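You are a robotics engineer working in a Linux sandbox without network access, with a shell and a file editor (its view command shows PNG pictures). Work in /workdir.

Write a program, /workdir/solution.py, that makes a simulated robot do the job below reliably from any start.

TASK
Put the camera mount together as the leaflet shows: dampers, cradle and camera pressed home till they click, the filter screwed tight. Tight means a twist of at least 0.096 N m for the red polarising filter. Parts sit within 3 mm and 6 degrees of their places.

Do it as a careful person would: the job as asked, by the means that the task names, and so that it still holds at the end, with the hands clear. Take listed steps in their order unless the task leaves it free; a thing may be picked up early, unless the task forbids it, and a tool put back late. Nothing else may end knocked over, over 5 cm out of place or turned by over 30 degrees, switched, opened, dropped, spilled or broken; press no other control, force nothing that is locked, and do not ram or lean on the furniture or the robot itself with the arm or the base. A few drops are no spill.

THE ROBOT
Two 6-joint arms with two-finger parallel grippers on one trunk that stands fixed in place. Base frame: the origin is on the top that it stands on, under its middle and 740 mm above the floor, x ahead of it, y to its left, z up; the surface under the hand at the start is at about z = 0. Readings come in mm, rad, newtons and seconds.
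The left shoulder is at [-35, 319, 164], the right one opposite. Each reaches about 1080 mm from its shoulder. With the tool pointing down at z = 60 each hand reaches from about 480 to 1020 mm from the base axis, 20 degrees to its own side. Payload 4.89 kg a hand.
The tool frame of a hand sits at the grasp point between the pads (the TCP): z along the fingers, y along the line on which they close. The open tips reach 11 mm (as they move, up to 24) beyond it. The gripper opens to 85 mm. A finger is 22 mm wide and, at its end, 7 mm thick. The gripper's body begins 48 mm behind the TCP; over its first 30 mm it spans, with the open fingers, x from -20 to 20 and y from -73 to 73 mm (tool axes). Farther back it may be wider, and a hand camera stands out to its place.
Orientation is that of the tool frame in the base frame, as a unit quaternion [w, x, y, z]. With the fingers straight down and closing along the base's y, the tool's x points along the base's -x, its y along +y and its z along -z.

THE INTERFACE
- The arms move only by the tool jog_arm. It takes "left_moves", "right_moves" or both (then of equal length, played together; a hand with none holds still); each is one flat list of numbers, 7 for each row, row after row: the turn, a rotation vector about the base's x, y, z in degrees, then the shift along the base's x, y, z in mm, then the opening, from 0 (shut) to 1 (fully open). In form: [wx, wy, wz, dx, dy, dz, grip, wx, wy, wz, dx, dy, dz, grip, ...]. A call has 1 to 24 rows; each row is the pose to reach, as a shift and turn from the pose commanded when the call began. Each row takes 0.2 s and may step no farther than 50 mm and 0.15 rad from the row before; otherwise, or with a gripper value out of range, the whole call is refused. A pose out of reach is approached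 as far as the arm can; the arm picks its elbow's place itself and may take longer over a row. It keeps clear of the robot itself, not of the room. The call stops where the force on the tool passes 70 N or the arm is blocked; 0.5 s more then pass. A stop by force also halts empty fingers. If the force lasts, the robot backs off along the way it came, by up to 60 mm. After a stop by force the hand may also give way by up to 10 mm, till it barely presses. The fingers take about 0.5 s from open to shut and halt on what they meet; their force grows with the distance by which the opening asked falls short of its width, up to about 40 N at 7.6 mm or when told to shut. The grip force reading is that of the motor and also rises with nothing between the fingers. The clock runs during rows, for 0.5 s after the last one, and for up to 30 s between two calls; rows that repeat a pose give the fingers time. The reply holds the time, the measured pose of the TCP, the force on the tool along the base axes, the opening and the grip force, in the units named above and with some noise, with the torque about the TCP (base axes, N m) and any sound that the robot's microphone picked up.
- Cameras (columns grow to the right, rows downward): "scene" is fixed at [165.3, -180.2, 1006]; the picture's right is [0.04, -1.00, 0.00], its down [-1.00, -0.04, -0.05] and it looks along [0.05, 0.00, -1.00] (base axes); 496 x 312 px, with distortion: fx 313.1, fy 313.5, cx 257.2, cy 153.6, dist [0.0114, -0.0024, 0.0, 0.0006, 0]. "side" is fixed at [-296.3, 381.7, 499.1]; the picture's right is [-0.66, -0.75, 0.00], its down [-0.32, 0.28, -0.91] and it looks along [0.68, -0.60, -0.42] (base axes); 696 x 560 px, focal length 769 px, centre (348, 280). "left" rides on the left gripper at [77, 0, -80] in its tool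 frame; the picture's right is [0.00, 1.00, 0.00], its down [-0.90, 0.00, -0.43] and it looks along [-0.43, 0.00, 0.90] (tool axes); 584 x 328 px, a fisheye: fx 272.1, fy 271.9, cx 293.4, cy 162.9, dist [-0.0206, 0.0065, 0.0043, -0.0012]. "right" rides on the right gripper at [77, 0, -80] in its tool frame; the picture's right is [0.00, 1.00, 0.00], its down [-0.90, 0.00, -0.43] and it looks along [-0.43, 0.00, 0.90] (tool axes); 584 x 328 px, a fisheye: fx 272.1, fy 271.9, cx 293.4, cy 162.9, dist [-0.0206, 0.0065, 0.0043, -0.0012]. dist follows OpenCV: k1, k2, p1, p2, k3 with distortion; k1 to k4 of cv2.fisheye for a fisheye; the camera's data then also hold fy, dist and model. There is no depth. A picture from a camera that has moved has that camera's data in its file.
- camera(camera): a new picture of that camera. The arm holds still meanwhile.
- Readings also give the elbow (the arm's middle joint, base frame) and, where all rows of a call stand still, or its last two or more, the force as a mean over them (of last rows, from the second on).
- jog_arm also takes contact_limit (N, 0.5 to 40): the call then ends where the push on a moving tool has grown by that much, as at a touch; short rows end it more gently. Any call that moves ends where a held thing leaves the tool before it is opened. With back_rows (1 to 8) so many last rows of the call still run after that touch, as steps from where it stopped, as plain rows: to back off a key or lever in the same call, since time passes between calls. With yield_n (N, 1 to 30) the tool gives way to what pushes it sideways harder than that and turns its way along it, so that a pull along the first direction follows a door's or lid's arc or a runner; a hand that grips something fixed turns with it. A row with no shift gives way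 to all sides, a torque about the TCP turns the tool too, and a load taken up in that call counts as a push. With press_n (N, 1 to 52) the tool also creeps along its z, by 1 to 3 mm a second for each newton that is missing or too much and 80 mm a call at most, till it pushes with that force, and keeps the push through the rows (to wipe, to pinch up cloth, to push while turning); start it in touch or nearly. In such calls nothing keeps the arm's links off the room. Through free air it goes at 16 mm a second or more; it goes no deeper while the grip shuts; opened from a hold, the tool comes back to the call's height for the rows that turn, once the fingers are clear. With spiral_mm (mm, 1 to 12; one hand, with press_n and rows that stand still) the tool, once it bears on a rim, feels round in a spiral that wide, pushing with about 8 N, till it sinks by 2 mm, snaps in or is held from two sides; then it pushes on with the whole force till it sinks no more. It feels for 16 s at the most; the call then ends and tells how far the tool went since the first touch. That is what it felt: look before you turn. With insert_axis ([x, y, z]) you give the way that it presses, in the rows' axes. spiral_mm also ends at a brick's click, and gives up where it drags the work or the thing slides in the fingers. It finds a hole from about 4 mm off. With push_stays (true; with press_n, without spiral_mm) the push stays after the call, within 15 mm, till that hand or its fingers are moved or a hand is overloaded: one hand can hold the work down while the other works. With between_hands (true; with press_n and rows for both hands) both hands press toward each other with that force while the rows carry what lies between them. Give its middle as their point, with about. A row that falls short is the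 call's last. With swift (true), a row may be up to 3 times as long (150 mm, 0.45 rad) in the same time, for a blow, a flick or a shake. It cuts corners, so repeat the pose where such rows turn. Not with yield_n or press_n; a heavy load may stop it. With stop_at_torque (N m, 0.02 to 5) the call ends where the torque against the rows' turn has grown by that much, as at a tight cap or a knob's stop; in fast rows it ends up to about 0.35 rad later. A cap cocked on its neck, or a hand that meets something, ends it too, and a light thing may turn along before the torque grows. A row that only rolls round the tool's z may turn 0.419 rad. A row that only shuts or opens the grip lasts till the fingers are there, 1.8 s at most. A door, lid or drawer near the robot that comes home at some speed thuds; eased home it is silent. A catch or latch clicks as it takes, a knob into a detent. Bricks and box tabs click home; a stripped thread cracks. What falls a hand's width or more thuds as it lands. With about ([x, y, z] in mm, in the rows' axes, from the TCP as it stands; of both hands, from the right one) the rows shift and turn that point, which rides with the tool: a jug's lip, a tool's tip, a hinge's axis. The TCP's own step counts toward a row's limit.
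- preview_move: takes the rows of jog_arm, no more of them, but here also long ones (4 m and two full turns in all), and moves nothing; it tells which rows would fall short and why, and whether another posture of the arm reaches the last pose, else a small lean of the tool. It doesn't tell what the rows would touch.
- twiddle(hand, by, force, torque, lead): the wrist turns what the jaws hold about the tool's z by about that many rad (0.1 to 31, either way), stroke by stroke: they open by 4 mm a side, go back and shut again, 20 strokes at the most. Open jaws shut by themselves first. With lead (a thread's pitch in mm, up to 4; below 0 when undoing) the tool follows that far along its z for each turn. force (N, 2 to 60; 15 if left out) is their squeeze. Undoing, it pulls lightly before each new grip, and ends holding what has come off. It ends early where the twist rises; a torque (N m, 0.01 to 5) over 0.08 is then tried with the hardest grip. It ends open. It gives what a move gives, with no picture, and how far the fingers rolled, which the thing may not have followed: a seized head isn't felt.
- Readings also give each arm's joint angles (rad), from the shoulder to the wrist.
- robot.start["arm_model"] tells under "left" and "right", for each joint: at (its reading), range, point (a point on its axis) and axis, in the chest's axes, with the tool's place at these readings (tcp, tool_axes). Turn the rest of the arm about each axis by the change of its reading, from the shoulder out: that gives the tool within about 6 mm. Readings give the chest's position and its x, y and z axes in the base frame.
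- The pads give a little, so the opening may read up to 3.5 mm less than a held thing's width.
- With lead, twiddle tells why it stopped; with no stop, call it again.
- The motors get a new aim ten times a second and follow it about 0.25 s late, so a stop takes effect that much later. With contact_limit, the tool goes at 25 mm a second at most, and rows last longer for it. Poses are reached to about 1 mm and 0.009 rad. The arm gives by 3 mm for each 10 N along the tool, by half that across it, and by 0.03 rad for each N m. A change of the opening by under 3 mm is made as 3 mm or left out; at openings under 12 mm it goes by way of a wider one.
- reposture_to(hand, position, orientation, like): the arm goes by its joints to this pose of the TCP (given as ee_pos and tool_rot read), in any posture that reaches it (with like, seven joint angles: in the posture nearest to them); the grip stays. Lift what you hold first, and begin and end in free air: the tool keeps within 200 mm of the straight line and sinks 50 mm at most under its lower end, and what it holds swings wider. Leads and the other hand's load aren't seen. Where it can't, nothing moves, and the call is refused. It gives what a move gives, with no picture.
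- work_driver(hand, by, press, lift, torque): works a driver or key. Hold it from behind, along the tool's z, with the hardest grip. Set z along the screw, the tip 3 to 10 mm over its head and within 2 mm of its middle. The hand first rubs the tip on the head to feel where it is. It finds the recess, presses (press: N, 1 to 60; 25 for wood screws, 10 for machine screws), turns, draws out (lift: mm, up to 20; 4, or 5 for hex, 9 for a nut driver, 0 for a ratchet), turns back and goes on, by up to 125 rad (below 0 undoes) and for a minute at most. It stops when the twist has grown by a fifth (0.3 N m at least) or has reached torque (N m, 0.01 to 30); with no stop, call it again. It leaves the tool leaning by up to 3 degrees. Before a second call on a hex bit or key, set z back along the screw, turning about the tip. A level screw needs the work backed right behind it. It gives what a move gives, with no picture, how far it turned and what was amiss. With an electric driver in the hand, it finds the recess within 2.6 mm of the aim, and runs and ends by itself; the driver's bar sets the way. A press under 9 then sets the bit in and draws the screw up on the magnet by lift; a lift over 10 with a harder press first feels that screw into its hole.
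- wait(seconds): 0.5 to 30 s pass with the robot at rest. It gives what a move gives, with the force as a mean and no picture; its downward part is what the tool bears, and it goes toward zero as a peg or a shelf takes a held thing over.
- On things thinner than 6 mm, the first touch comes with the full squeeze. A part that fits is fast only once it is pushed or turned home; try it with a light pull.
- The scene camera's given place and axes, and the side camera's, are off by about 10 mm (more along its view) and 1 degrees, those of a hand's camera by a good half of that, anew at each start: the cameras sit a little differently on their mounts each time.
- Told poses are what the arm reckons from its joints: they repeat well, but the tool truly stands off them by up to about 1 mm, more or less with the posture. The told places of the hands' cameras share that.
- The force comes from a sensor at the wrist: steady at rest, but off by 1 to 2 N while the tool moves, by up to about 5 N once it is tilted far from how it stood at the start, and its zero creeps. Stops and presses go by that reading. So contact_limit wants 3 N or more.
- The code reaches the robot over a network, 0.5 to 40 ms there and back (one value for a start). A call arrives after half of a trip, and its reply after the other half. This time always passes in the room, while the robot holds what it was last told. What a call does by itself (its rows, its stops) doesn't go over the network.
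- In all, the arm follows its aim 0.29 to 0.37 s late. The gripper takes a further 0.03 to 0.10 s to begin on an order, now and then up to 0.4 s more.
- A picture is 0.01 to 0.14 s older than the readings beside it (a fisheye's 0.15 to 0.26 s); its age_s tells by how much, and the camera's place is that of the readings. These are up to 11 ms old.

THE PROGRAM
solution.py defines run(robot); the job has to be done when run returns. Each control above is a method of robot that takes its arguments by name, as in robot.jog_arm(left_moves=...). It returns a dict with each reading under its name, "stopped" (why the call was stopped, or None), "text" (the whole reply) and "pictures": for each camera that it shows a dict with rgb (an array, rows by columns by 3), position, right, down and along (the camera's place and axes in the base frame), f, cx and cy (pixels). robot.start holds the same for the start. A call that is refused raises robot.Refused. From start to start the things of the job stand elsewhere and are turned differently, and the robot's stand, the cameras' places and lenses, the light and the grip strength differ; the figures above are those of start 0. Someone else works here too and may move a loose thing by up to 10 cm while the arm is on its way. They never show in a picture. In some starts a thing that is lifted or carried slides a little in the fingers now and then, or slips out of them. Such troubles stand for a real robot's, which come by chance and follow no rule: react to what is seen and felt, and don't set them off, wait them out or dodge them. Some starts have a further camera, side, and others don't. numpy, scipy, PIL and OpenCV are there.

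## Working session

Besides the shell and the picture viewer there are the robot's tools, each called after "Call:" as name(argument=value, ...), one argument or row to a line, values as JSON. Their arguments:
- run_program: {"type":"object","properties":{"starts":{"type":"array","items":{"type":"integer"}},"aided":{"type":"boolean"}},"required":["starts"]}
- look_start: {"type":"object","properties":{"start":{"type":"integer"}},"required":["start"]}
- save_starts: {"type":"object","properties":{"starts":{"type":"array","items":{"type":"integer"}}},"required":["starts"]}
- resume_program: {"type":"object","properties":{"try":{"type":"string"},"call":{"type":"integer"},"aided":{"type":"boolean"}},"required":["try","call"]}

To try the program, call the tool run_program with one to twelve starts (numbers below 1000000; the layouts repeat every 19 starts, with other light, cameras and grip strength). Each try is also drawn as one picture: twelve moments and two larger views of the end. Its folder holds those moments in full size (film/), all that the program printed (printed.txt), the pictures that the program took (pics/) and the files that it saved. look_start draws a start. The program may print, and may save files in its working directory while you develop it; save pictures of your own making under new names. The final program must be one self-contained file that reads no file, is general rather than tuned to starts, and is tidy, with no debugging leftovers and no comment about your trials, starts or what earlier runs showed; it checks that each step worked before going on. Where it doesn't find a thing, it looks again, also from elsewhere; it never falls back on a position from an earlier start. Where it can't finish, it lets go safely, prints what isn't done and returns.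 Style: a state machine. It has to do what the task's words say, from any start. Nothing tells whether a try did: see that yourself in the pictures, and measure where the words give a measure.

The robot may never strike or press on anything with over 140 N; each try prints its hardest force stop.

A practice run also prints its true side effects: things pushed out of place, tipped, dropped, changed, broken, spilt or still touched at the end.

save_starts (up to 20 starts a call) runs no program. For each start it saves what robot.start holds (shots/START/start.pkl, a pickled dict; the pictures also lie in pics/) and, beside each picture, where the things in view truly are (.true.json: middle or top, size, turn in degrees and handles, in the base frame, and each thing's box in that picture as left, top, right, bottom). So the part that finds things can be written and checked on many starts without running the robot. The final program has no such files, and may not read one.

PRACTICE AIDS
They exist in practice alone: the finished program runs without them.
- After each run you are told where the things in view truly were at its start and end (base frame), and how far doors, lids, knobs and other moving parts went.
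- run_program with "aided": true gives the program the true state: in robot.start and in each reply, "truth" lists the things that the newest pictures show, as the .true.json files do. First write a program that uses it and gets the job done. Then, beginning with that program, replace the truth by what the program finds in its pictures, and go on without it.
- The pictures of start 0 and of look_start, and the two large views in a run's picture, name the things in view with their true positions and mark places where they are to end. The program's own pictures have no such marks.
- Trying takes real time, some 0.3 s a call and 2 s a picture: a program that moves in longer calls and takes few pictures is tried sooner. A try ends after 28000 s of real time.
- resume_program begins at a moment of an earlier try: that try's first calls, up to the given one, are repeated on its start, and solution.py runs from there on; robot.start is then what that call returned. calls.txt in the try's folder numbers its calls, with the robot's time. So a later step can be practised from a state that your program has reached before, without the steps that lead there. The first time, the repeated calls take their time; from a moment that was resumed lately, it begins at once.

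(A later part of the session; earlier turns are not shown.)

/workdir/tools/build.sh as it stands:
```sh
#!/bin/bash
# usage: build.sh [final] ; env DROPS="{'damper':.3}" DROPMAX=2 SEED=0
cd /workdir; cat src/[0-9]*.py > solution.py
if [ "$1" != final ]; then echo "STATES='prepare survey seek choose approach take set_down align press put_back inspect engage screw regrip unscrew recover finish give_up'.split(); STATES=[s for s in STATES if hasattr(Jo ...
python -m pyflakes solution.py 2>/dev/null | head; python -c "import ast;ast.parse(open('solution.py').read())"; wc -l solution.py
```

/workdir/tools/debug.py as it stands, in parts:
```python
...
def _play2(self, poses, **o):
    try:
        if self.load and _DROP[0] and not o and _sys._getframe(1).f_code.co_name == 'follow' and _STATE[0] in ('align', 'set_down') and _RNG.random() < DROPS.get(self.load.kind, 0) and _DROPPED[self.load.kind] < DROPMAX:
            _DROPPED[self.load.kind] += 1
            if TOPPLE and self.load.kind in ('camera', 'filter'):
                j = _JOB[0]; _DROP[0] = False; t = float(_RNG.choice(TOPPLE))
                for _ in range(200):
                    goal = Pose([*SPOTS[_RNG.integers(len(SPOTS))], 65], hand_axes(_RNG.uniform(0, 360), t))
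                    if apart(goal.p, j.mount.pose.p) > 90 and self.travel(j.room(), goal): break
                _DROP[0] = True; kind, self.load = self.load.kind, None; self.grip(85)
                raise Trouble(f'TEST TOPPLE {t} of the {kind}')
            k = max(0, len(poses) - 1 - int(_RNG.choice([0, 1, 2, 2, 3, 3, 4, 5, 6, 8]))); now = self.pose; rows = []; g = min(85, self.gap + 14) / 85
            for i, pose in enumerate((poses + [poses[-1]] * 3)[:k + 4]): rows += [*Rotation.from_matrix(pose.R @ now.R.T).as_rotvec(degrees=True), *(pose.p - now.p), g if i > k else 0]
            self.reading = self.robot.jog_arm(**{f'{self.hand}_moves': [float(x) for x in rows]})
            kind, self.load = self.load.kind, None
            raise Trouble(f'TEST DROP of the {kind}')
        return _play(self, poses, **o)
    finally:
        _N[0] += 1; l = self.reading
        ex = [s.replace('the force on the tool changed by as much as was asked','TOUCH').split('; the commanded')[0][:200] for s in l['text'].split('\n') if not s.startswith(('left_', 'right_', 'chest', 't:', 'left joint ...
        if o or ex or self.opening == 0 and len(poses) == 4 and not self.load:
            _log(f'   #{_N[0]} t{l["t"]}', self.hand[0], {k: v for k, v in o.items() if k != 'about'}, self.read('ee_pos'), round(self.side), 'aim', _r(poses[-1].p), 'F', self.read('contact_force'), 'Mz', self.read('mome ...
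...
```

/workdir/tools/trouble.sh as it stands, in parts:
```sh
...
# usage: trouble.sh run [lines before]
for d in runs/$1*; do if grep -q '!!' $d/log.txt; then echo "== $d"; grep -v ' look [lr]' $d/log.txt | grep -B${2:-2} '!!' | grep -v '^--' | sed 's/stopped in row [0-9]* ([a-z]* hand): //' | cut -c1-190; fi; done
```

```bash
cd /workdir && python - <<'E'
import sys; sys.path.insert(0,'tools'); from sub import sub
sub(".42 * kind.push",".52 * kind.push",
"if not -6 < self.arm.gap - width < 2.5:","if not -8 < self.arm.gap - width < 2.5:")
E
tools/build.sh; grep -v ' look [lr]' runs/035_start34/log.txt | sed 's/stopped in row [0-9]* ([a-z]* hand): //; s/.head pan[^]]*\]//' | sed -n '/slipped/,/t6[0-9][0-9]/p' | cut -c1-200 | head -60
```

```text
1629 solution.py
  !! Trouble('the damper slipped out of the fingers')
recover damper t353.3 cpu14
   #261 t355.0 l {} [235.5, -248.6, 58.1] 29 aim [235.4, -248.5, 57.8] F [0.6, 0.6, 0.3] Mz 0.0 gap 11.9 0.1 [']
   #262 t357.0 l {} [235.4, -248.3, 129.4] 29 aim [235.5, -248.6, 130.3] F [0.1, 0.6, -0.3] Mz -0.01 gap 11.9 0.1 [']
survey damper t357.0 cpu14
   #263 t358.8 l {} [235.0, -248.3, 130.3] 29 aim [235.4, -248.3, 129.4] F [0.5, 0.8, -0.1] Mz -0.01 gap 85.3 0.0 [']
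   #265 t363.5 l {} [289.4, -151.9, 302.2] 144 aim [288.9, -151.5, 302.3] F [-0.1, 0.3, 0.2] Mz 0.0 gap 85.3 0.0 [']
   #266 t365.3 l {} [299.3, -119.8, 300.2] -180 aim [300.0, -120.0, 300.0] F [0.2, 0.2, 0.0] Mz -0.01 gap 85.3 0.0 [']
   #267 t366.5 l {} [300.1, -120.2, 299.1] 180 aim [300.0, -120.0, 300.0] F [0.1, 0.6, 0.1] Mz -0.01 gap 85.3 0.1 [']
   #269 t367.8 l {} [295.1, -169.9, 329.1] 180 aim [295.0, -170.0, 328.0] F [0.0, 0.2, 1.1] Mz -0.01 gap 85.3 0.0 [']
   #270 t369.0 l {} [295.7, -169.9, 327.5] -180 aim [295.0, -170.0, 328.0] F [-0.1, 0.6, 1.3] Mz 0.02 gap 85.3 0.1 [']
   #273 t371.9 l {} [332.3, -92.0, 321.6] 110 aim [333.0, -92.0, 322.0] F [0.3, 0.3, 0.6] Mz 0.0 gap 85.3 0.0 [']
   #274 t373.2 l {} [333.0, -92.0, 322.2] 110 aim [333.0, -92.0, 322.0] F [0.6, 0.9, 0.3] Mz 0.0 gap 85.3 0.1 [']
   #277 t376.5 l {} [290.4, -181.8, 316.7] 21 aim [290.0, -182.0, 317.0] F [1.2, 1.1, 0.6] Mz 0.0 gap 85.3 0.3 [']
   #278 t377.7 l {} [290.5, -182.8, 317.4] 20 aim [290.0, -182.0, 317.0] F [1.4, 0.8, 0.0] Mz 0.01 gap 85.3 0.2 [']
   #279 t378.9 l {} [289.4, -181.4, 316.8] 20 aim [290.0, -182.0, 317.0] F [1.4, 1.1, -0.1] Mz 0.0 gap 85.3 0.0 [']
   #282 t383.7 l {} [318.0, -204.8, 312.3] 174 aim [317.6, -204.9, 312.4] F [0.0, 0.8, 0.1] Mz -0.02 gap 85.3 0.0 [']
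   #283 t386.3 l {} [333.0, -217.4, 315.5] -110 aim [334.0, -217.0, 315.0] F [0.1, 0.7, 0.1] Mz -0.01 gap 85.3 0.1 [']
   #284 t387.5 l {} [334.5, -216.9, 314.9] -110 aim [334.0, -217.0, 315.0] F [0.7, 0.4, 0.0] Mz -0.02 gap 85.3 0.0 [']
   #287 t390.9 l {} [295.8, -169.4, 205.1] 180 aim [296.0, -170.0, 205.0] F [0.9, 0.4, 0.6] Mz 0.01 gap 85.3 0.1 [']
   #288 t392.1 l {} [296.3, -170.6, 205.0] 180 aim [296.0, -170.0, 205.0] F [1.0, 1.1, 0.5] Mz -0.05 gap 85.3 0.0 [']
   #291 t394.4 l {} [375.0, -156.8, 174.7] 140 aim [375.0, -157.0, 175.0] F [0.5, 0.5, 0.8] Mz 0.01 gap 85.3 0.2 [']
   #292 t395.6 l {} [375.1, -157.0, 175.0] 140 aim [375.0, -157.0, 175.0] F [0.5, 0.7, 0.7] Mz 0.02 gap 85.3 0.0 [']
   #295 t397.6 l {} [299.8, -330.3, 220.2] 110 aim [300.0, -330.0, 220.0] F [0.9, 0.7, 0.3] Mz 0.02 gap 85.3 0.0 [']
   #296 t398.8 l {} [300.1, -329.5, 220.1] 110 aim [300.0, -330.0, 220.0] F [0.8, 0.7, -0.1] Mz 0.02 gap 85.3 0.0 [']
   stock pla(250,-312,6/0) dam(256,-250,8/89) cra(295,5,5/0) cam(182,-169,18/0) fil(199,-63,4/0) 
seek damper t398.8 cpu19
   #299 t405.1 l {} [251.0, -314.4, 83.9] 110 aim [251.2, -314.4, 84.4] F [0.5, 0.2, 1.1] Mz 0.01 gap 85.3 0.0 [']
   #300 t406.4 l {} [251.0, -314.3, 84.0] 110 aim [251.2, -314.4, 84.4] F [0.7, -0.1, 0.9] Mz 0.01 gap 85.3 0.0 [']
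      fit spot/light [250.4, -312.2, 0.0] d [-0.2, 0.5, 0.0] w [0.0, 0.0, 0.0] score 0.79 shown 1.00
choose plate t406.4 cpu20
approach damper t406.4 cpu20
   #303 t409.7 l {} [259.3, -249.9, 96.7] 15 aim [258.7, -249.8, 95.5] F [0.5, -0.1, 0.0] Mz -0.01 gap 85.3 0.0 [']
   #304 t411.0 l {} [258.4, -249.6, 95.5] 15 aim [258.7, -249.8, 95.5] F [0.7, 0.2, 0.3] Mz 0.0 gap 85.3 0.1 [']
   #307 t415.7 l {} [258.0, -251.9, 94.9] 175 aim [257.5, -251.6, 95.5] F [1.1, 0.5, 0.1] Mz 0.0 gap 85.3 0.1 [']
   #308 t419.1 l {} [256.4, -253.0, 96.0] -75 aim [256.9, -253.0, 95.5] F [0.5, 0.2, 0.4] Mz -0.01 gap 85.3 0.0 [']
   #309 t420.4 l {} [256.8, -252.9, 95.2] -74 aim [256.9, -253.0, 95.5] F [0.1, 0.4, 0.0] Mz 0.0 gap 85.3 0.1 [']
   #312 t423.5 l {} [254.1, -251.4, 95.5] -165 aim [253.7, -251.2, 95.5] F [0.5, 0.6, 0.6] Mz -0.01 gap 85.3 0.0 [']
   #313 t424.7 l {} [253.2, -251.3, 95.4] -165 aim [253.7, -251.2, 95.5] F [0.6, 0.3, 0.3] Mz 0.0 gap 85.3 0.1 [']
   #316 t427.8 l {} [256.1, -247.6, 95.5] 106 aim [255.5, -248.0, 95.5] F [0.1, -0.2, 0.5] Mz -0.01 gap 85.3 0.1 [']
   #317 t429.0 l {} [255.4, -248.7, 94.9] 105 aim [255.5, -248.0, 95.5] F [0.6, 0.4, 0.7] Mz -0.01 gap 85.3 0.0 [']
   examined dam(256,-249,8/89)
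   #319 t434.1 l {} [255.4, -248.6, 94.9] 105 aim [255.4, -248.7, 94.9] F [0.3, 0.3, 0.4] Mz -0.01 gap 45.2 0.1 [']
   #321 t435.0 l {} [259.0, -248.7, 71.3] 106 aim [258.9, -249.1, 70.0] F [0.0, 0.7, 0.6] Mz 0.01 gap 45.2 0.1 [']
   #322 t436.2 l {} [258.7, -249.3, 69.7] 106 aim [258.9, -249.1, 70.0] F [0.0, 0.4, 0.3] Mz 0.0 gap 45.2 0.1 [']
take damper t436.2 cpu23
   #323 t439.6 l {'contact_limit': 5} [258.6, -249.5, 24.1] 106 aim [258.9, -249.1, 24.5] F [0.4, 0.3, 0.7] Mz 0.0 gap 45.2 0.0 [']
      fit take/blue [246.4, -253.0, 8.4] d [0.1, -0.4, 0.0] w [0.0, -0.0, -0.3] score 0.59 shown 1.00
   #325 t441.7 l {} [258.6, -249.5, 24.4] 106 aim [258.6, -249.5, 24.1] F [-0.1, 0.3, 1.2] Mz 0.0 gap 19.0 43.1 [']
  !! Trouble('the fingers did not close on the damper as they should')
recover damper t441.7 cpu23
   #326 t443.3 l {} [258.6, -249.5, 24.4] 106 aim [258.6, -249.5, 24.4] F [0.1, 0.2, 0.5] Mz 0.0 gap 31.3 0.0 [']
   #327 t445.9 l {} [258.5, -248.9, 129.7] 106 aim [258.6, -249.5, 130.0] F [0.0, 0.6, -0.4] Mz -0.01 gap 31.3 0.1 [']
survey damper t445.9 cpu23
   #328 t447.8 l {} [258.5, -248.9, 129.6] 106 aim [258.5, -248.9, 129.7] F [0.1, 0.7, -0.5] Mz -0.01 gap 85.3 0.0 [']
   #330 t451.5 l {} [300.0, -119.8, 300.1] 180 aim [300.0, -120.0, 300.0] F [0.1, 0.2, 0.0] Mz 0.01 gap 85.3 0.1 [']
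   #331 t452.7 l {} [300.0, -120.0, 300.1] 180 aim [300.0, -120.0, 300.0] F [0.1, 0.8, 0.0] Mz 0.0 gap 85.3 0.0 [']
   #333 t454.0 l {} [295.8, -170.8, 328.1] -180 aim [295.0, -170.0, 328.0] F [-0.4, 0.7, 0.9] Mz 0.02 gap 85.3 0.0 [']
   #334 t455.2 l {} [294.3, -169.1, 327.8] -180 aim [295.0, -170.0, 328.0] F [-0.5, 0.2, 1.2] Mz -0.01 gap 85.3 0.0 [']
   #335 t456.4 l {} [295.2, -170.5, 327.6] -180 aim [295.0, -170.0, 328.0] F [-0.7, 0.0, 0.8] Mz -0.01 gap 85.3 0.0 [']
```

```bash
cd /workdir && sed -i "s/'left joints', 'right joints'))\]/'left joints', 'right joints', 'head pan'))]/" tools/debug.py && tools/build.sh && grep -n "TOPPLE\|Trouble\|stock\|examined" runs/032_start21/log.txt | cut -c1-200; grep -n -A6 "TEST TOPPLE.*filter" runs/032_start21/log.txt | cut -c1-160
```

```text
1629 solution.py
10:   stock pla(375,-264,6/0) dam(167,-103,8/89) dam(393,-16,8/89) dam(169,-153,8/89) dam(249,-90,8/89) cra(400,-113,5/0) cam(236,-185,18/0) fil(310,-433,4/0) 
40:  !! Trouble('TEST DROP of the damper')
50:   stock pla(375,-264,6/0) dam(393,-16,8/89) dam(167,-103,8/89) dam(336,-217,8/89) dam(169,-153,8/89) cra(400,-113,5/0) cam(236,-184,18/0) fil(310,-433,4/0) 
60:   examined dam(335,-217,9/84)
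208:  !! Trouble('TEST DROP of the cradle')
218:   stock pla(376,-264,6/0) cam(235,-184,18/0) fil(310,-433,4/0) cra(400,-197,27/26) 
226:   examined cra(399,-198,27/26)
289:  !! Trouble('TEST DROP of the filter')
299:   stock pla(377,-265,6/0) fil(415,-427,4/0) 
309:   examined fil(414,-426,4/0)
```

Call:
run_program(
  starts=[43,44,45,46,47,48,49,50,51,52,53,54],
  aided=true,
)

```text
start 43: the program ran to its end; ended at 642 s after 453 calls; force stops 0; side effects: none; picture: runs/036_start43/film.png
truly, at the start (base frame, mm): mount plate middle [209.0, -298.0, 8.0], turned -25.0 degrees; blue rubber damper middle [395.0, -265.0, 8.0], turned -122.0 degrees; blue rubber damper middle [394.0, -120.0, 8.0], turned 44.0 degrees; blue rubber damper middle [251.0, -179.0, 8.0], turned -135.0 degrees; blue rubber damper middle [467.0, -88.0, 8.0], turned 18.0 degrees; orange camera cradle middle [322.0, -45.0, 7.0], turned 161.0 degrees; white survey camera middle [474.0, -245.0, 23.0], turned -78.0 degrees; red polarising filter middle [315.0, -264.0, 6.0], turned 167.0 degrees; camera mount leaflet middle [628.0, -173.0, 133.0], turned -90.0 degrees; scrap tray middle [368.0, 150.0, 12.0], turned 0.0 degrees; ring binder middle [40.0, -730.0, 450.0], turned -180.0 degrees
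truly, at the end (base frame, mm): mount plate middle [182.0, -228.0, 8.0], turned -68.0 degrees; blue rubber damper middle [186.0, -182.0, 22.0], turned 47.0 degrees; blue rubber damper middle [217.0, -258.0, 22.0], turned -52.0 degrees; blue rubber damper middle [147.0, -198.0, 22.0], turned 121.0 degrees; blue rubber damper middle [178.0, -274.0, 22.0], turned -59.0 degrees; orange camera cradle middle [182.0, -228.0, 34.0], turned 112.0 degrees; white survey camera middle [182.0, -228.0, 53.0], turned -68.0 degrees; red polarising filter middle [182.0, -228.0, 78.0], turned 165.0 degrees; camera mount leaflet middle [628.0, -173.0, 133.0], turned -90.0 degrees; scrap tray middle [368.0, 150.0, 12.0], turned 0.0 degrees
The camera mount is put together.

start 44: the program ran to its end; ended at 624 s after 439 calls; force stops 0; side effects: none; picture: runs/036_start44/film.png
truly, at the start (base frame, mm): mount plate middle [255.0, -205.0, 8.0], turned -46.0 degrees; blue rubber damper middle [364.0, -269.0, 8.0], turned 80.0 degrees; blue rubber damper middle [267.0, -41.0, 8.0], turned -116.0 degrees; blue rubber damper middle [173.0, -47.0, 8.0], turned 155.0 degrees; blue rubber damper middle [298.0, -100.0, 8.0], turned 103.0 degrees; orange camera cradle middle [75.0, -214.0, 7.0], turned -133.0 degrees; white survey camera middle [275.0, -436.0, 23.0], turned 24.0 degrees; red polarising filter middle [282.0, -336.0, 6.0], turned 128.0 degrees; camera mount leaflet middle [526.0, -220.0, 133.0], turned -90.0 degrees
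truly, at the end (base frame, mm): mount plate middle [257.0, -206.0, 8.0], turned -41.0 degrees; blue rubber damper middle [240.0, -164.0, 22.0], turned -178.0 degrees; blue rubber damper middle [302.0, -217.0, 22.0], turned -40.0 degrees; blue rubber damper middle [275.0, -249.0, 22.0], turned -88.0 degrees; blue rubber damper middle [213.0, -196.0, 22.0], turned -176.0 degrees; orange camera cradle middle [257.0, -206.0, 34.0], turned -40.0 degrees; white survey camera middle [257.0, -206.0, 53.0], turned -40.0 degrees; red polarising filter middle [257.0, -206.0, 78.0], turned 145.0 degrees; camera mount leaflet middle [526.0, -220.0, 133.0], turned -90.0 degrees; scrap tray middle [268.0, 150.0, 12.0], turned 0.0 degrees
The camera mount is put together.

start 45: the program ran to its end; ended at 629 s after 428 calls; force stops 0; side effects: none; picture: runs/036_start45/film.png
truly, at the start (base frame, mm): mount plate middle [181.0, -79.0, 8.0], turned -59.0 degrees; blue rubber damper middle [418.0, -251.0, 8.0], turned 138.0 degrees; blue rubber damper middle [270.0, -256.0, 8.0], turned -155.0 degrees; blue rubber damper middle [353.0, -364.0, 8.0], turned -173.0 degrees; blue rubber damper middle [452.0, -199.0, 8.0], turned -153.0 degrees; orange camera cradle middle [401.0, -2.0, 7.0], turned 60.0 degrees; white survey camera middle [344.0, -272.0, 23.0], turned -118.0 degrees; red polarising filter middle [328.0, -110.0, 6.0], turned 60.0 degrees; camera mount leaflet middle [632.0, -170.0, 133.0], turned -90.0 degrees; scrap tray middle [368.0, 150.0, 12.0], turned 0.0 degrees
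truly, at the end (base frame, mm): mount plate middle [182.0, -78.0, 8.0], turned -54.0 degrees; blue rubber damper middle [189.0, -124.0, 22.0], turned 46.0 degrees; blue rubber damper middle [141.0, -57.0, 22.0], turned 79.0 degrees; blue rubber damper middle [223.0, -99.0, 22.0], turned -147.0 degrees; blue rubber damper middle [176.0, -33.0, 22.0], turned 58.0 degrees; orange camera cradle middle [182.0, -78.0, 34.0], turned 126.0 degrees; white survey camera middle [182.0, -78.0, 53.0], turned -54.0 degrees; red polarising filter middle [182.0, -78.0, 78.0], turned 74.0 degrees; camera mount leaflet middle [632.0, -170.0, 133.0], turned -90.0 degrees; scrap tray middle [368.0, 150.0, 12.0], turned 0.0 degrees
The camera mount is put together.

start 46: the program ran to its end; ended at 580 s after 416 calls; force stops 0; side effects: none; picture: runs/036_start46/film.png
truly, at the start (base frame, mm): mount plate middle [173.0, -101.0, 8.0], turned 62.0 degrees; blue rubber damper middle [424.0, -182.0, 8.0], turned 55.0 degrees; blue rubber damper middle [369.0, -78.0, 8.0], turned -94.0 degrees; blue rubber damper middle [399.0, -307.0, 8.0], turned -138.0 degrees; blue rubber damper middle [215.0, 39.0, 8.0], turned -49.0 degrees; orange camera cradle middle [347.0, 3.0, 7.0], turned 35.0 degrees; white survey camera middle [160.0, -244.0, 23.0], turned 29.0 degrees; red polarising filter middle [379.0, -415.0, 6.0], turned 51.0 degrees; camera mount leaflet middle [617.0, -144.0, 133.0], turned -87.0 degrees; scrap tray middle [368.0, 150.0, 12.0], turned 0.0 degrees; yellow spinner cone middle [338.0, 350.0, 116.0], turned -90.0 degrees; knurled propeller nut middle [338.0, 350.0, 96.0], turned -90.0 degrees; blue clamp washer middle [338.0, 350.0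, 85.0], turned -90.0 degrees; new propeller middle [338.0, 350.0, 76.0], turned -90.0 degrees
truly, at the end (base frame, mm): mount plate middle [178.0, -102.0, 8.0], turned 71.0 degrees; blue rubber damper middle [185.0, -148.0, 22.0], turned -11.0 degrees; blue rubber damper middle [212.0, -71.0, 22.0], turned 10.0 degrees; blue rubber damper middle [145.0, -134.0, 22.0], turned -172.0 degrees; blue rubber damper middle [172.0, -57.0, 22.0], turned 54.0 degrees; orange camera cradle middle [178.0, -102.0, 34.0], turned 71.0 degrees; white survey camera middle [178.0, -102.0, 53.0], turned 70.0 degrees; red polarising filter middle [178.0, -102.0, 78.0], turned 128.0 degrees; camera mount leaflet middle [617.0, -144.0, 133.0], turned -87.0 degrees; scrap tray middle [368.0, 150.0, 12.0], turned 0.0 degrees
The camera mount is put together.

start 47: the program ran to its end; ended at 996 s after 677 calls; force stops 0; side effects: none; picture: runs/036_start47/film.png
truly, at the start (base frame, mm): mount plate middle [351.0, -2.0, 8.0], turned -95.0 degrees; blue rubber damper middle [285.0, -243.0, 8.0], turned 180.0 degrees; blue rubber damper middle [335.0, -104.0, 8.0], turned 108.0 degrees; blue rubber damper middle [229.0, -219.0, 8.0], turned -114.0 degrees; blue rubber damper middle [256.0, -155.0, 8.0], turned 135.0 degrees; orange camera cradle middle [190.0, -51.0, 7.0], turned -177.0 degrees; white survey camera middle [305.0, -362.0, 23.0], turned 45.0 degrees; red polarising filter middle [202.0, -159.0, 6.0], turned 7.0 degrees; camera mount leaflet middle [532.0, -170.0, 133.0], turned -90.0 degrees; thruster leaflet middle [532.0, 350.0, 133.0], turned -90.0 degrees; scrap tray middle [268.0, 150.0, 12.0], turned 0.0 degrees
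truly, at the end (base frame, mm): mount plate middle [341.0, 44.0, 8.0], turned -98.0 degrees; blue rubber damper middle [356.0, 1.0, 22.0], turned -134.0 degrees; blue rubber damper middle [326.0, 88.0, 22.0], turned 155.0 degrees; blue rubber damper middle [314.0, 6.0, 22.0], turned -161.0 degrees; blue rubber damper middle [367.0, 82.0, 22.0], turned -12.0 degrees; orange camera cradle middle [341.0, 44.0, 34.0], turned -98.0 degrees; white survey camera middle [341.0, 44.0, 53.0], turned -98.0 degrees; red polarising filter middle [341.0, 44.0, 78.0], turned 39.0 degrees; camera mount leaflet middle [532.0, -170.0, 133.0], turned -90.0 degrees; scrap tray middle [268.0, 150.0, 12.0], turned 0.0 degrees
Trouble: the damper slipped out of the fingers
Trouble: something is in the way under the camera
Trouble: the filter slipped out of the fingers
The camera mount is put together.

start 48: the program ran to its end; ended at 679 s after 477 calls; force stops 0; side effects: none; picture: runs/036_start48/film.png
truly, at the start (base frame, mm): mount plate middle [361.0, -113.0, 8.0], turned 126.0 degrees; blue rubber damper middle [363.0, 25.0, 8.0], turned -86.0 degrees; blue rubber damper middle [156.0, 8.0, 8.0], turned 129.0 degrees; blue rubber damper middle [487.0, -306.0, 8.0], turned -176.0 degrees; blue rubber damper middle [419.0, 21.0, 8.0], turned 22.0 degrees; orange camera cradle middle [374.0, -366.0, 7.0], turned -114.0 degrees; white survey camera middle [174.0, -64.0, 23.0], turned 84.0 degrees; red polarising filter middle [194.0, -237.0, 6.0], turned 64.0 degrees; camera mount leaflet middle [633.0, -161.0, 133.0], turned -90.0 degrees; thruster leaflet middle [632.0, 350.0, 133.0], turned -90.0 degrees; yellow spinner cone middle [338.0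, 350.0, 116.0], turned -90.0 degrees; scrap tray middle [368.0, 150.0, 12.0], turned 0.0 degrees; knurled propeller nut middle [338.0, 350.0, 96.0], turned -90.0 degrees; blue clamp washer middle [338.0, 350.0, 85.0], turned -90.0 degrees; new propeller middle [338.0, 350.0, 76.0], turned -90.0 degrees
truly, at the end (base frame, mm): mount plate middle [360.0, -113.0, 8.0], turned 130.0 degrees; blue rubber damper middle [318.0, -95.0, 22.0], turned 144.0 degrees; blue rubber damper middle [370.0, -158.0, 22.0], turned 176.0 degrees; blue rubber damper middle [403.0, -131.0, 22.0], turned 84.0 degrees; blue rubber damper middle [350.0, -68.0, 22.0], turned 124.0 degrees; orange camera cradle middle [360.0, -113.0, 34.0], turned -50.0 degrees; white survey camera middle [360.0, -113.0, 53.0], turned 130.0 degrees; red polarising filter middle [360.0, -113.0, 78.0], turned 97.0 degrees; camera mount leaflet middle [633.0, -161.0, 133.0], turned -90.0 degrees; scrap tray middle [368.0, 150.0, 12.0], turned 0.0 degrees
The camera mount is put together.

start 49: the program ran to its end; ended at 648 s after 450 calls; force stops 0; side effects: none; picture: runs/036_start49/film.png
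truly, at the start (base frame, mm): mount plate middle [238.0, -170.0, 8.0], turned -90.0 degrees; blue rubber damper middle [134.0, -145.0, 8.0], turned -142.0 degrees; blue rubber damper middle [172.0, 20.0, 8.0], turned -171.0 degrees; blue rubber damper middle [100.0, -205.0, 8.0], turned -57.0 degrees; blue rubber damper middle [243.0, -302.0, 8.0], turned 96.0 degrees; orange camera cradle middle [358.0, 14.0, 7.0], turned 106.0 degrees; white survey camera middle [343.0, -162.0, 23.0], turned 141.0 degrees; red polarising filter middle [337.0, -389.0, 6.0], turned -151.0 degrees; camera mount leaflet middle [525.0, -142.0, 133.0], turned -92.0 degrees; scrap tray middle [268.0, 150.0, 12.0], turned 0.0 degrees
truly, at the end (base frame, mm): mount plate middle [240.0, -170.0, 8.0], turned -87.0 degrees; blue rubber damper middle [217.0, -131.0, 22.0], turned 102.0 degrees; blue rubber damper middle [221.0, -212.0, 22.0], turned -132.0 degrees; blue rubber damper middle [263.0, -210.0, 22.0], turned -112.0 degrees; blue rubber damper middle [259.0, -128.0, 22.0], turned 168.0 degrees; orange camera cradle middle [240.0, -170.0, 34.0], turned 93.0 degrees; white survey camera middle [240.0, -170.0, 53.0], turned 93.0 degrees; red polarising filter middle [240.0, -170.0, 78.0], turned -106.0 degrees; camera mount leaflet middle [525.0, -142.0, 133.0], turned -92.0 degrees; scrap tray middle [268.0, 150.0, 12.0], turned 0.0 degrees
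The camera mount is put together.

start 50: the program ran to its end; ended at 867 s after 592 calls; force stops 0; side effects: none; picture: runs/036_start50/film.png
truly, at the start (base frame, mm): mount plate middle [346.0, -107.0, 8.0], turned 178.0 degrees; blue rubber damper middle [56.0, -264.0, 8.0], turned 24.0 degrees; blue rubber damper middle [57.0, -127.0, 8.0], turned -146.0 degrees; blue rubber damper middle [170.0, -277.0, 8.0], turned -155.0 degrees; blue rubber damper middle [286.0, -176.0, 8.0], turned -117.0 degrees; orange camera cradle middle [162.0, -153.0, 7.0], turned -35.0 degrees; white survey camera middle [249.0, -310.0, 23.0], turned 157.0 degrees; red polarising filter middle [225.0, -385.0, 6.0], turned -128.0 degrees; camera mount leaflet middle [524.0, -179.0, 133.0], turned -90.0 degrees; scrap tray middle [268.0, 150.0, 12.0], turned 0.0 degrees; ring binder middle [-60.0, -730.0, 450.0], turned -180.0 degrees
truly, at the end (base frame, mm): mount plate middle [353.0, -107.0, 8.0], turned -175.0 degrees; blue rubber damper middle [310.0, -89.0, 22.0], turned -95.0 degrees; blue rubber damper middle [314.0, -131.0, 22.0], turned -115.0 degrees; blue rubber damper middle [395.0, -125.0, 22.0], turned -104.0 degrees; blue rubber damper middle [392.0, -83.0, 22.0], turned 15.0 degrees; orange camera cradle middle [353.0, -107.0, 34.0], turned -176.0 degrees; white survey camera middle [353.0, -107.0, 53.0], turned -176.0 degrees; red polarising filter middle [353.0, -107.0, 78.0], turned -44.0 degrees; camera mount leaflet middle [524.0, -179.0, 133.0], turned -90.0 degrees; scrap tray middle [268.0, 150.0, 12.0], turned 0.0 degrees
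Trouble: the cradle slipped out of the fingers
Trouble: the filter slipped out of the fingers
The camera mount is put together.

start 51: the program ran to its end; ended at 593 s after 412 calls; force stops 0; side effects: none; picture: runs/036_start51/film.png
truly, at the start (base frame, mm): mount plate middle [422.0, -124.0, 8.0], turned -55.0 degrees; blue rubber damper middle [378.0, -291.0, 8.0], turned -113.0 degrees; blue rubber damper middle [433.0, -231.0, 8.0], turned 147.0 degrees; blue rubber damper middle [380.0, -27.0, 8.0], turned -14.0 degrees; blue rubber damper middle [335.0, -139.0, 8.0], turned -68.0 degrees; orange camera cradle middle [251.0, 0.0, 7.0], turned -110.0 degrees; white survey camera middle [214.0, -345.0, 23.0], turned 67.0 degrees; red polarising filter middle [291.0, -251.0, 6.0], turned 71.0 degrees; camera mount leaflet middle [614.0, -194.0, 133.0], turned -87.0 degrees; scrap tray middle [368.0, 150.0, 12.0], turned 0.0 degrees
truly, at the end (base frame, mm): mount plate middle [421.0, -124.0, 8.0], turned -52.0 degrees; blue rubber damper middle [429.0, -170.0, 22.0], turned -115.0 degrees; blue rubber damper middle [462.0, -144.0, 22.0], turned -157.0 degrees; blue rubber damper middle [412.0, -79.0, 22.0], turned 82.0 degrees; blue rubber damper middle [379.0, -105.0, 22.0], turned 140.0 degrees; orange camera cradle middle [421.0, -124.0, 34.0], turned -52.0 degrees; white survey camera middle [421.0, -124.0, 53.0], turned 127.0 degrees; red polarising filter middle [421.0, -124.0, 78.0], turned 116.0 degrees; camera mount leaflet middle [614.0, -194.0, 133.0], turned -87.0 degrees; scrap tray middle [368.0, 150.0, 12.0], turned 0.0 degrees
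The camera mount is put together.

start 52: the program ran to its end; ended at 590 s after 409 calls; force stops 0; side effects: none; picture: runs/036_start52/film.png
truly, at the start (base frame, mm): mount plate middle [264.0, -327.0, 8.0], turned 121.0 degrees; blue rubber damper middle [324.0, -228.0, 8.0], turned 54.0 degrees; blue rubber damper middle [196.0, -11.0, 8.0], turned -90.0 degrees; blue rubber damper middle [234.0, -176.0, 8.0], turned -81.0 degrees; blue rubber damper middle [279.0, 12.0, 8.0], turned 112.0 degrees; orange camera cradle middle [310.0, -93.0, 7.0], turned -159.0 degrees; white survey camera middle [125.0, -179.0, 23.0], turned 6.0 degrees; red polarising filter middle [382.0, -203.0, 6.0], turned -109.0 degrees; camera mount leaflet middle [533.0, -237.0, 133.0], turned -87.0 degrees; scrap tray middle [318.0, 100.0, 12.0], turned 0.0 degrees; thruster leaflet middle [582.0, 300.0, 133.0], turned -90.0 degrees; yellow spinner cone middle [288.0, 300.0, 116.0], turned -90.0 degrees; knurled propeller nut middle [288.0, 300.0, 96.0], turned -90.0 degrees; blue clamp washer middle [288.0, 300.0, 85.0], turned -90.0 degrees; new propeller middle [288.0, 300.0, 76.0], turned -90.0 degrees
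truly, at the end (base frame, mm): mount plate middle [271.0, -332.0, 8.0], turned 116.0 degrees; blue rubber damper middle [234.0, -304.0, 22.0], turned 87.0 degrees; blue rubber damper middle [308.0, -360.0, 22.0], turned -37.0 degrees; blue rubber damper middle [272.0, -286.0, 22.0], turned 93.0 degrees; blue rubber damper middle [270.0, -378.0, 22.0], turned -49.0 degrees; orange camera cradle middle [271.0, -332.0, 34.0], turned 116.0 degrees; white survey camera middle [271.0, -332.0, 53.0], turned -64.0 degrees; red polarising filter middle [271.0, -332.0, 78.0], turned -110.0 degrees; camera mount leaflet middle [533.0, -237.0, 133.0], turned -87.0 degrees; scrap tray middle [318.0, 100.0, 12.0], turned 0.0 degrees
The camera mount is put together.

start 53: the program ran to its end; ended at 669 s after 475 calls; force stops 0; side effects: none; picture: runs/036_start53/film.png
truly, at the start (base frame, mm): mount plate middle [247.0, -423.0, 8.0], turned -167.0 degrees; blue rubber damper middle [363.0, -243.0, 8.0], turned -81.0 degrees; blue rubber damper middle [264.0, -176.0, 8.0], turned 173.0 degrees; blue rubber damper middle [104.0, -284.0, 8.0], turned -54.0 degrees; blue rubber damper middle [217.0, 66.0, 8.0], turned 79.0 degrees; orange camera cradle middle [297.0, 7.0, 7.0], turned 171.0 degrees; white survey camera middle [183.0, -168.0, 23.0], turned -136.0 degrees; red polarising filter middle [200.0, -63.0, 6.0], turned 12.0 degrees; camera mount leaflet middle [532.0, -170.0, 133.0], turned -90.0 degrees
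truly, at the end (base frame, mm): mount plate middle [247.0, -314.0, 8.0], turned -165.0 degrees; blue rubber damper middle [281.0, -283.0, 22.0], turned 1.0 degrees; blue rubber damper middle [292.0, -324.0, 22.0], turned -129.0 degrees; blue rubber damper middle [212.0, -344.0, 22.0], turned -138.0 degrees; blue rubber damper middle [202.0, -304.0, 22.0], turned -138.0 degrees; orange camera cradle middle [247.0, -314.0, 34.0], turned -165.0 degrees; white survey camera middle [247.0, -314.0, 53.0], turned -166.0 degrees; red polarising filter middle [247.0, -314.0, 78.0], turned 28.0 degrees; camera mount leaflet middle [532.0, -170.0, 133.0], turned -90.0 degrees; scrap tray middle [268.0, 150.0, 12.0], turned 0.0 degrees
Trouble: the damper slipped out of the fingers
The camera mount is put together.

start 54: the program ran to its end; ended at 665 s after 458 calls; force stops 0; side effects: none; picture: runs/036_start54/film.png
truly, at the start (base frame, mm): mount plate middle [364.0, -188.0, 8.0], turned 78.0 degrees; blue rubber damper middle [208.0, -200.0, 8.0], turned -145.0 degrees; blue rubber damper middle [351.0, -19.0, 8.0], turned -41.0 degrees; blue rubber damper middle [444.0, -11.0, 8.0], turned 137.0 degrees; blue rubber damper middle [111.0, -32.0, 8.0], turned -28.0 degrees; orange camera cradle middle [473.0, -222.0, 7.0], turned 111.0 degrees; white survey camera middle [396.0, -342.0, 23.0], turned -61.0 degrees; red polarising filter middle [200.0, -76.0, 6.0], turned -42.0 degrees; camera mount leaflet middle [632.0, -204.0, 133.0], turned -89.0 degrees; scrap tray middle [368.0, 100.0, 12.0], turned 0.0 degrees; yellow spinner cone middle [338.0, 300.0, 116.0], turned -90.0 degrees; knurled propeller nut middle [338.0, 300.0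, 96.0], turned -90.0 degrees; blue clamp washer middle [338.0, 300.0, 85.0], turned -90.0 degrees; new propeller middle [338.0, 300.0, 76.0], turned -90.0 degrees; thruster leaflet middle [632.0, 300.0, 133.0], turned -90.0 degrees
truly, at the end (base frame, mm): mount plate middle [366.0, -191.0, 8.0], turned 82.0 degrees; blue rubber damper middle [351.0, -147.0, 22.0], turned 42.0 degrees; blue rubber damper middle [393.0, -153.0, 22.0], turned 39.0 degrees; blue rubber damper middle [381.0, -234.0, 22.0], turned -56.0 degrees; blue rubber damper middle [339.0, -228.0, 22.0], turned -87.0 degrees; orange camera cradle middle [366.0, -191.0, 34.0], turned 82.0 degrees; white survey camera middle [366.0, -191.0, 53.0], turned -98.0 degrees; red polarising filter middle [366.0, -191.0, 78.0], turned 36.0 degrees; scrap tray middle [368.0, 100.0, 12.0], turned 0.0 degrees; camera mount leaflet middle [632.0, -204.0, 133.0], turned -89.0 degrees
The camera mount is put together.
```

```bash
cd /workdir && python tools/stats.py 036; grep -v ' look [lr]' runs/036_start47/log.txt | sed 's/stopped in row [0-9]* ([a-z]* hand): //' | grep -n "spot/light\|track_mount\|spot/orange\|!!\|stock\|^set_down\|3.5}\|examined\|^put_back\|load_sits" | cut -c1-180
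```

```text
start43 grip 32 turned 1079 0.03 0.02 0.04 0.02 0.03 !0.02 S!-0.04 presses 6 snaps 6 takes 13
start44 grip 29 turned 1067 0.04 0.04 0.03 0.02 0.03 !-0.08 S!-0.06 presses 6 snaps 6 takes 12
start45 grip 31 turned 1068 0.04 0.03 0.03 0.04 0.03 !-0.03 S!-0.06 presses 6 snaps 6 takes 12
start46 grip 29 turned 1063 0.03 0.02 0.03 0.04 0.03 !-0.04 S!-0.07 presses 6 snaps 6 takes 11
start47 grip 35 turned 1076 0.02 0.02 0.03 0.03 0.02 !-0.1 S!-0.08 presses 6 snaps 6 takes 16
start48 grip 43 turned 1068 0.06 0.05 0.03 0.04 0.04 !-0.07 S!-0.06 presses 6 snaps 6 takes 14
start49 grip 40 turned 1065 0.02 0.02 0.03 0.01 0.03 !-0.11 S!-0.09 presses 7 snaps 6 takes 12
start50 grip 36 turned 1067 -0.01 -0.02 0.0 0.0 0.01 !-0.1 S!-0.1 presses 6 snaps 6 takes 15
start51 grip 33 turned 1062 0.05 0.04 0.03 0.02 0.03 !-0.08 S!-0.09 presses 6 snaps 6 takes 11
start52 grip 36 turned 1069 0.01 0.03 0.05 -0.01 0.03 !-0.06 S!-0.04 presses 6 snaps 6 takes 11
start53 grip 43 turned 1067 0.03 0.02 0.03 0.02 0.02 !-0.12 S!-0.06 presses 6 snaps 6 takes 12
start54 grip 41 turned 1082 0.03 0.02 0.0 0.02 0.03 0.1 !-0.1 S!-0.09 presses 6 snaps 6 takes 13
3:   stock pla(349,0,6/0) dam(227,-220,8/89) dam(253,-152,8/89) dam(281,-242,8/89) dam(333,-101,8/89) cra(188,-50,5/0) cam(304,-361,18/0) fil(200,-157,4/0) 
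5:      fit spot/light [350.5, -1.4, 0.0] d [1.2, -0.5, 0.0] w [0.0, 0.0, 0.0] score 0.76 shown 1.00
14:set_down damper t78.9 cpu9
15:   #59 t88.5 l {'contact_limit': 3.5} [340.4, -99.4, 25.4] -132 aim [339.3, -99.6, 20.7] F [-0.6, 1.0, -0.2] Mz 0.1 gap 12.2 34.5 ['TOUCH']
17:      fit spot/light [349.0, -0.9, 0.0] d [-1.5, 0.5, 0.0] w [0.0, 0.0, -0.1] score 0.78 shown 1.00
27:      fit load_sits_well/blue [329.6, 41.2, 26.6] d [-0.3, 1.3, -0.6] w [-0.0, 0.0, -0.0] score 0.75 shown 0.49
28:      fit track_mount/light [349.5, -1.2, 0.0] d [0.5, -0.3, 0.0] w [0.0, 0.0, 0.3] score 0.69 shown 0.77
32:      fit spot/light [349.8, -1.6, 0.0] d [0.3, -0.5, 0.0] w [0.0, 0.0, -0.6] score 0.86 shown 1.00
42:set_down damper t158.2 cpu10
43:   #115 t169.1 l {'contact_limit': 3.5} [256.2, -153.5, 25.5] 15 aim [256.5, -153.7, 20.0] F [0.0, -2.0, -0.1] Mz 0.22 gap 12.9 34.8 ['TOUCH']
45:      fit spot/light [350.0, -2.1, 0.0] d [0.3, -0.5, 0.0] w [0.0, 0.0, 0.1] score 0.80 shown 1.00
55:      fit load_sits_well/blue [373.4, 37.2, 24.5] d [0.1, 1.0, 0.9] w [-0.0, 0.9, -0.0] score 0.75 shown 0.50
56:      fit track_mount/light [350.0, -1.0, 0.0] d [-0.0, 1.1, 0.0] w [0.0, 0.0, -0.1] score 0.72 shown 0.84
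60:      fit spot/light [349.6, -1.0, 0.0] d [-0.4, -0.0, 0.0] w [0.0, 0.0, -0.4] score 0.88 shown 1.00
70:set_down damper t238.6 cpu11
71:   #171 t249.0 l {'contact_limit': 3.5} [276.1, -249.8, 25.1] -1 aim [276.1, -249.9, 19.8] F [0.5, -2.1, -0.9] Mz 0.24 gap 12.9 34.8 ['TOUCH']
73:      fit spot/light [350.2, -2.5, 0.0] d [0.7, -1.5, 0.0] w [0.0, 0.0, 0.5] score 0.78 shown 1.00
83:      fit load_sits_well/blue [368.1, -45.5, 25.9] d [0.1, 0.4, -0.2] w [0.0, 0.4, -0.0] score 0.82 shown 0.46
84:      fit track_mount/light [350.7, -1.7, 0.0] d [0.5, 0.9, 0.0] w [0.0, 0.0, -0.2] score 0.76 shown 0.78
88:      fit spot/light [350.2, -1.8, 0.0] d [-0.4, -0.2, 0.0] w [0.0, 0.0, -0.2] score 0.86 shown 1.00
98:set_down damper t308.6 cpu12
99:   #223 t317.9 l {'contact_limit': 3.5} [231.6, -243.7, 26.9] 96 aim [231.5, -243.5, 20.5] F [2.3, -0.6, 1.9] Mz 0.33 gap 12.2 34.9 ['TOUCH']
101:      fit spot/light [350.6, -1.8, 0.0] d [0.4, 0.0, 0.0] w [0.0, 0.0, 0.0] score 0.85 shown 1.00
112:  !! Trouble('the damper slipped out of the fingers')
115:   stock pla(349,-1,6/0) dam(285,-86,8/89) cra(188,-50,5/0) cam(304,-361,18/0) fil(200,-157,4/0) 
117:      fit spot/light [350.3, -1.7, 0.0] d [0.9, -0.5, 0.0] w [0.0, 0.0, 0.1] score 0.85 shown 1.00
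120:   examined dam(285,-86,8/89)
126:set_down damper t437.5 cpu23
127:   #317 t446.5 l {'contact_limit': 3.5} [277.8, -95.6, 25.2] 26 aim [277.8, -95.9, 20.8] F [1.0, -2.2, -0.2] Mz 0.27 gap 12.9 34.9 ['TOUCH']
129:      fit spot/light [350.2, -2.2, 0.0] d [-0.2, -0.5, 0.0] w [0.0, 0.0, 0.1] score 0.79 shown 1.00
139:      fit load_sits_well/blue [325.9, -42.3, 26.4] d [-0.6, 0.3, -0.4] w [0.0, -0.6, 0.0] score 0.76 shown 0.52
140:      fit track_mount/light [350.5, -2.4, 0.0] d [0.3, -0.2, 0.0] w [0.0, 0.0, 0.1] score 0.82 shown 0.80
144:      fit spot/light [350.5, -2.2, 0.0] d [0.0, 0.2, 0.0] w [0.0, 0.0, 0.2] score 0.86 shown 1.00
148:      fit spot/orange [188.6, -51.1, 0.0] d [0.2, -0.4, 0.0] w [0.0, 0.0, 0.0] score 0.95 shown 1.00
155:      fit load_sits_well/orange [347.0, -45.8, 45.1] d [0.9, 0.3, -0.3] w [-0.0, 0.1, -0.1] score 0.86 shown 0.73
156:      fit track_mount/light [351.0, -1.1, 0.0] d [0.4, 1.1, 0.0] w [0.0, 0.0, -0.0] score 0.86 shown 0.78
160:      fit spot/orange [350.9, -1.8, 0.0] d [-0.1, -0.7, 0.0] w [0.0, 0.0, -0.0] score 0.89 shown 1.00
164:      fit spot/light [304.0, -362.7, 0.0] d [-0.3, -1.3, 0.0] w [0.0, 0.0, -1.0] score 0.77 shown 1.00
171:      fit load_sits_well/light [348.1, -22.5, 59.2] d [-0.4, -0.6, -7.5] w [-0.0, 0.8, 0.1] score 0.28 shown 0.40
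172:put_back camera t547.0 cpu25
173:set_down camera t548.5 cpu25
174:   #403 t555.9 l {'contact_limit': 3.5} [350.8, -110.1, 54.6] 175 aim [350.4, -110.0, 30.4] F [0.5, -1.0, 1.0] Mz 0.01 gap 32.0 34.9 ['TOUCH']
175:  !! Trouble('something is in the way under the camera')
177:set_down camera t557.8 cpu25
178:   #408 t563.8 l {'contact_limit': 3.5} [350.6, -210.5, 54.6] 175 aim [350.4, -210.0, 30.4] F [0.4, -0.3, 1.0] Mz 0.02 gap 32.0 35.1 ['TOUCH']
180:   stock pla(339,47,6/0) cam(348,-209,18/0) fil(200,-157,4/0) 
182:      fit spot/orange [340.5, 45.6, 0.0] d [0.5, -2.2, 0.0] w [0.0, 0.0, -0.3] score 0.90 shown 1.00
185:   examined cam(348,-209,18/0)
192:      fit load_sits_well/light [341.4, 66.6, 50.8] d [-0.7, 1.2, -0.3] w [-0.0, 0.0, -0.3] score 0.61 shown 0.69
193:      fit track_mount/orange [339.5, 46.2, 0.0] d [-0.9, 0.6, 0.0] w [0.0, 0.0, 0.1] score 0.87 shown 1.00
197:      fit spot/orange [339.3, 46.1, 0.0] d [-0.2, -0.1, 0.0] w [0.0, 0.0, -0.2] score 0.76 shown 1.00
209:  !! Trouble('the filter slipped out of the fingers')
212:   stock pla(340,47,6/0) fil(266,-104,16/85) 
214:      fit spot/orange [340.7, 45.5, 0.0] d [0.7, -1.7, 0.0] w [0.0, 0.0, -0.4] score 0.73 shown 1.00
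217:   examined fil(267,-104,17/89)
223:set_down filter t811.3 cpu79
224:   #574 t819.9 l {'contact_limit': 3.5} [280.5, -111.7, 26.2] 170 aim [280.3, -111.8, 17.6] F [1.0, -0.5, 1.3] Mz -0.02 gap 32.6 35.5 ['TOUCH']
226:      fit spot/orange [340.6, 46.4, 0.0] d [-0.0, 0.8, 0.0] w [0.0, 0.0, -0.0] score 0.73 shown 1.00
236:      fit load_sits_well/red [374.3, 33.7, 85.3] d [-0.6, 1.1, 1.1] w [0.0, -0.8, -0.0] score 0.73 shown 0.78
237:      fit track_mount/orange [340.5, 46.2, 0.0] d [-0.1, -0.2, 0.0] w [0.0, 0.0, 0.1] score 0.76 shown 1.00
244:      fit track_mount/orange [340.8, 46.3, 0.0] d [0.3, 0.2, 0.0] w [0.0, 0.0, -0.1] score 0.73 shown 0.97
250:      fit track_mount/orange [340.2, 45.3, 0.0] d [-0.5, -1.0, 0.0] w [0.0, 0.0, 0.4] score 0.78 shown 0.97
256:      fit track_mount/orange [340.0, 45.4, 0.0] d [-0.2, 0.1, 0.0] w [0.0, 0.0, -0.1] score 0.80 shown 0.97
262:      fit track_mount/orange [339.5, 45.7, 0.0] d [-0.5, 0.3, 0.0] w [0.0, 0.0, 0.2] score 0.77 shown 0.97
268:      fit track_mount/orange [339.0, 45.7, 0.0] d [-0.5, -0.0, 0.0] w [0.0, 0.0, -0.2] score 0.73 shown 0.97
274:      fit track_mount/orange [340.1, 45.8, 0.0] d [1.1, 0.1, 0.0] w [0.0, 0.0, 1.5] score 0.67 shown 0.96
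279:      fit spot/orange [340.2, 44.8, 0.0] d [0.1, -0.9, 0.0] w [0.0, 0.0, -2.4] score 0.78 shown 1.00
```

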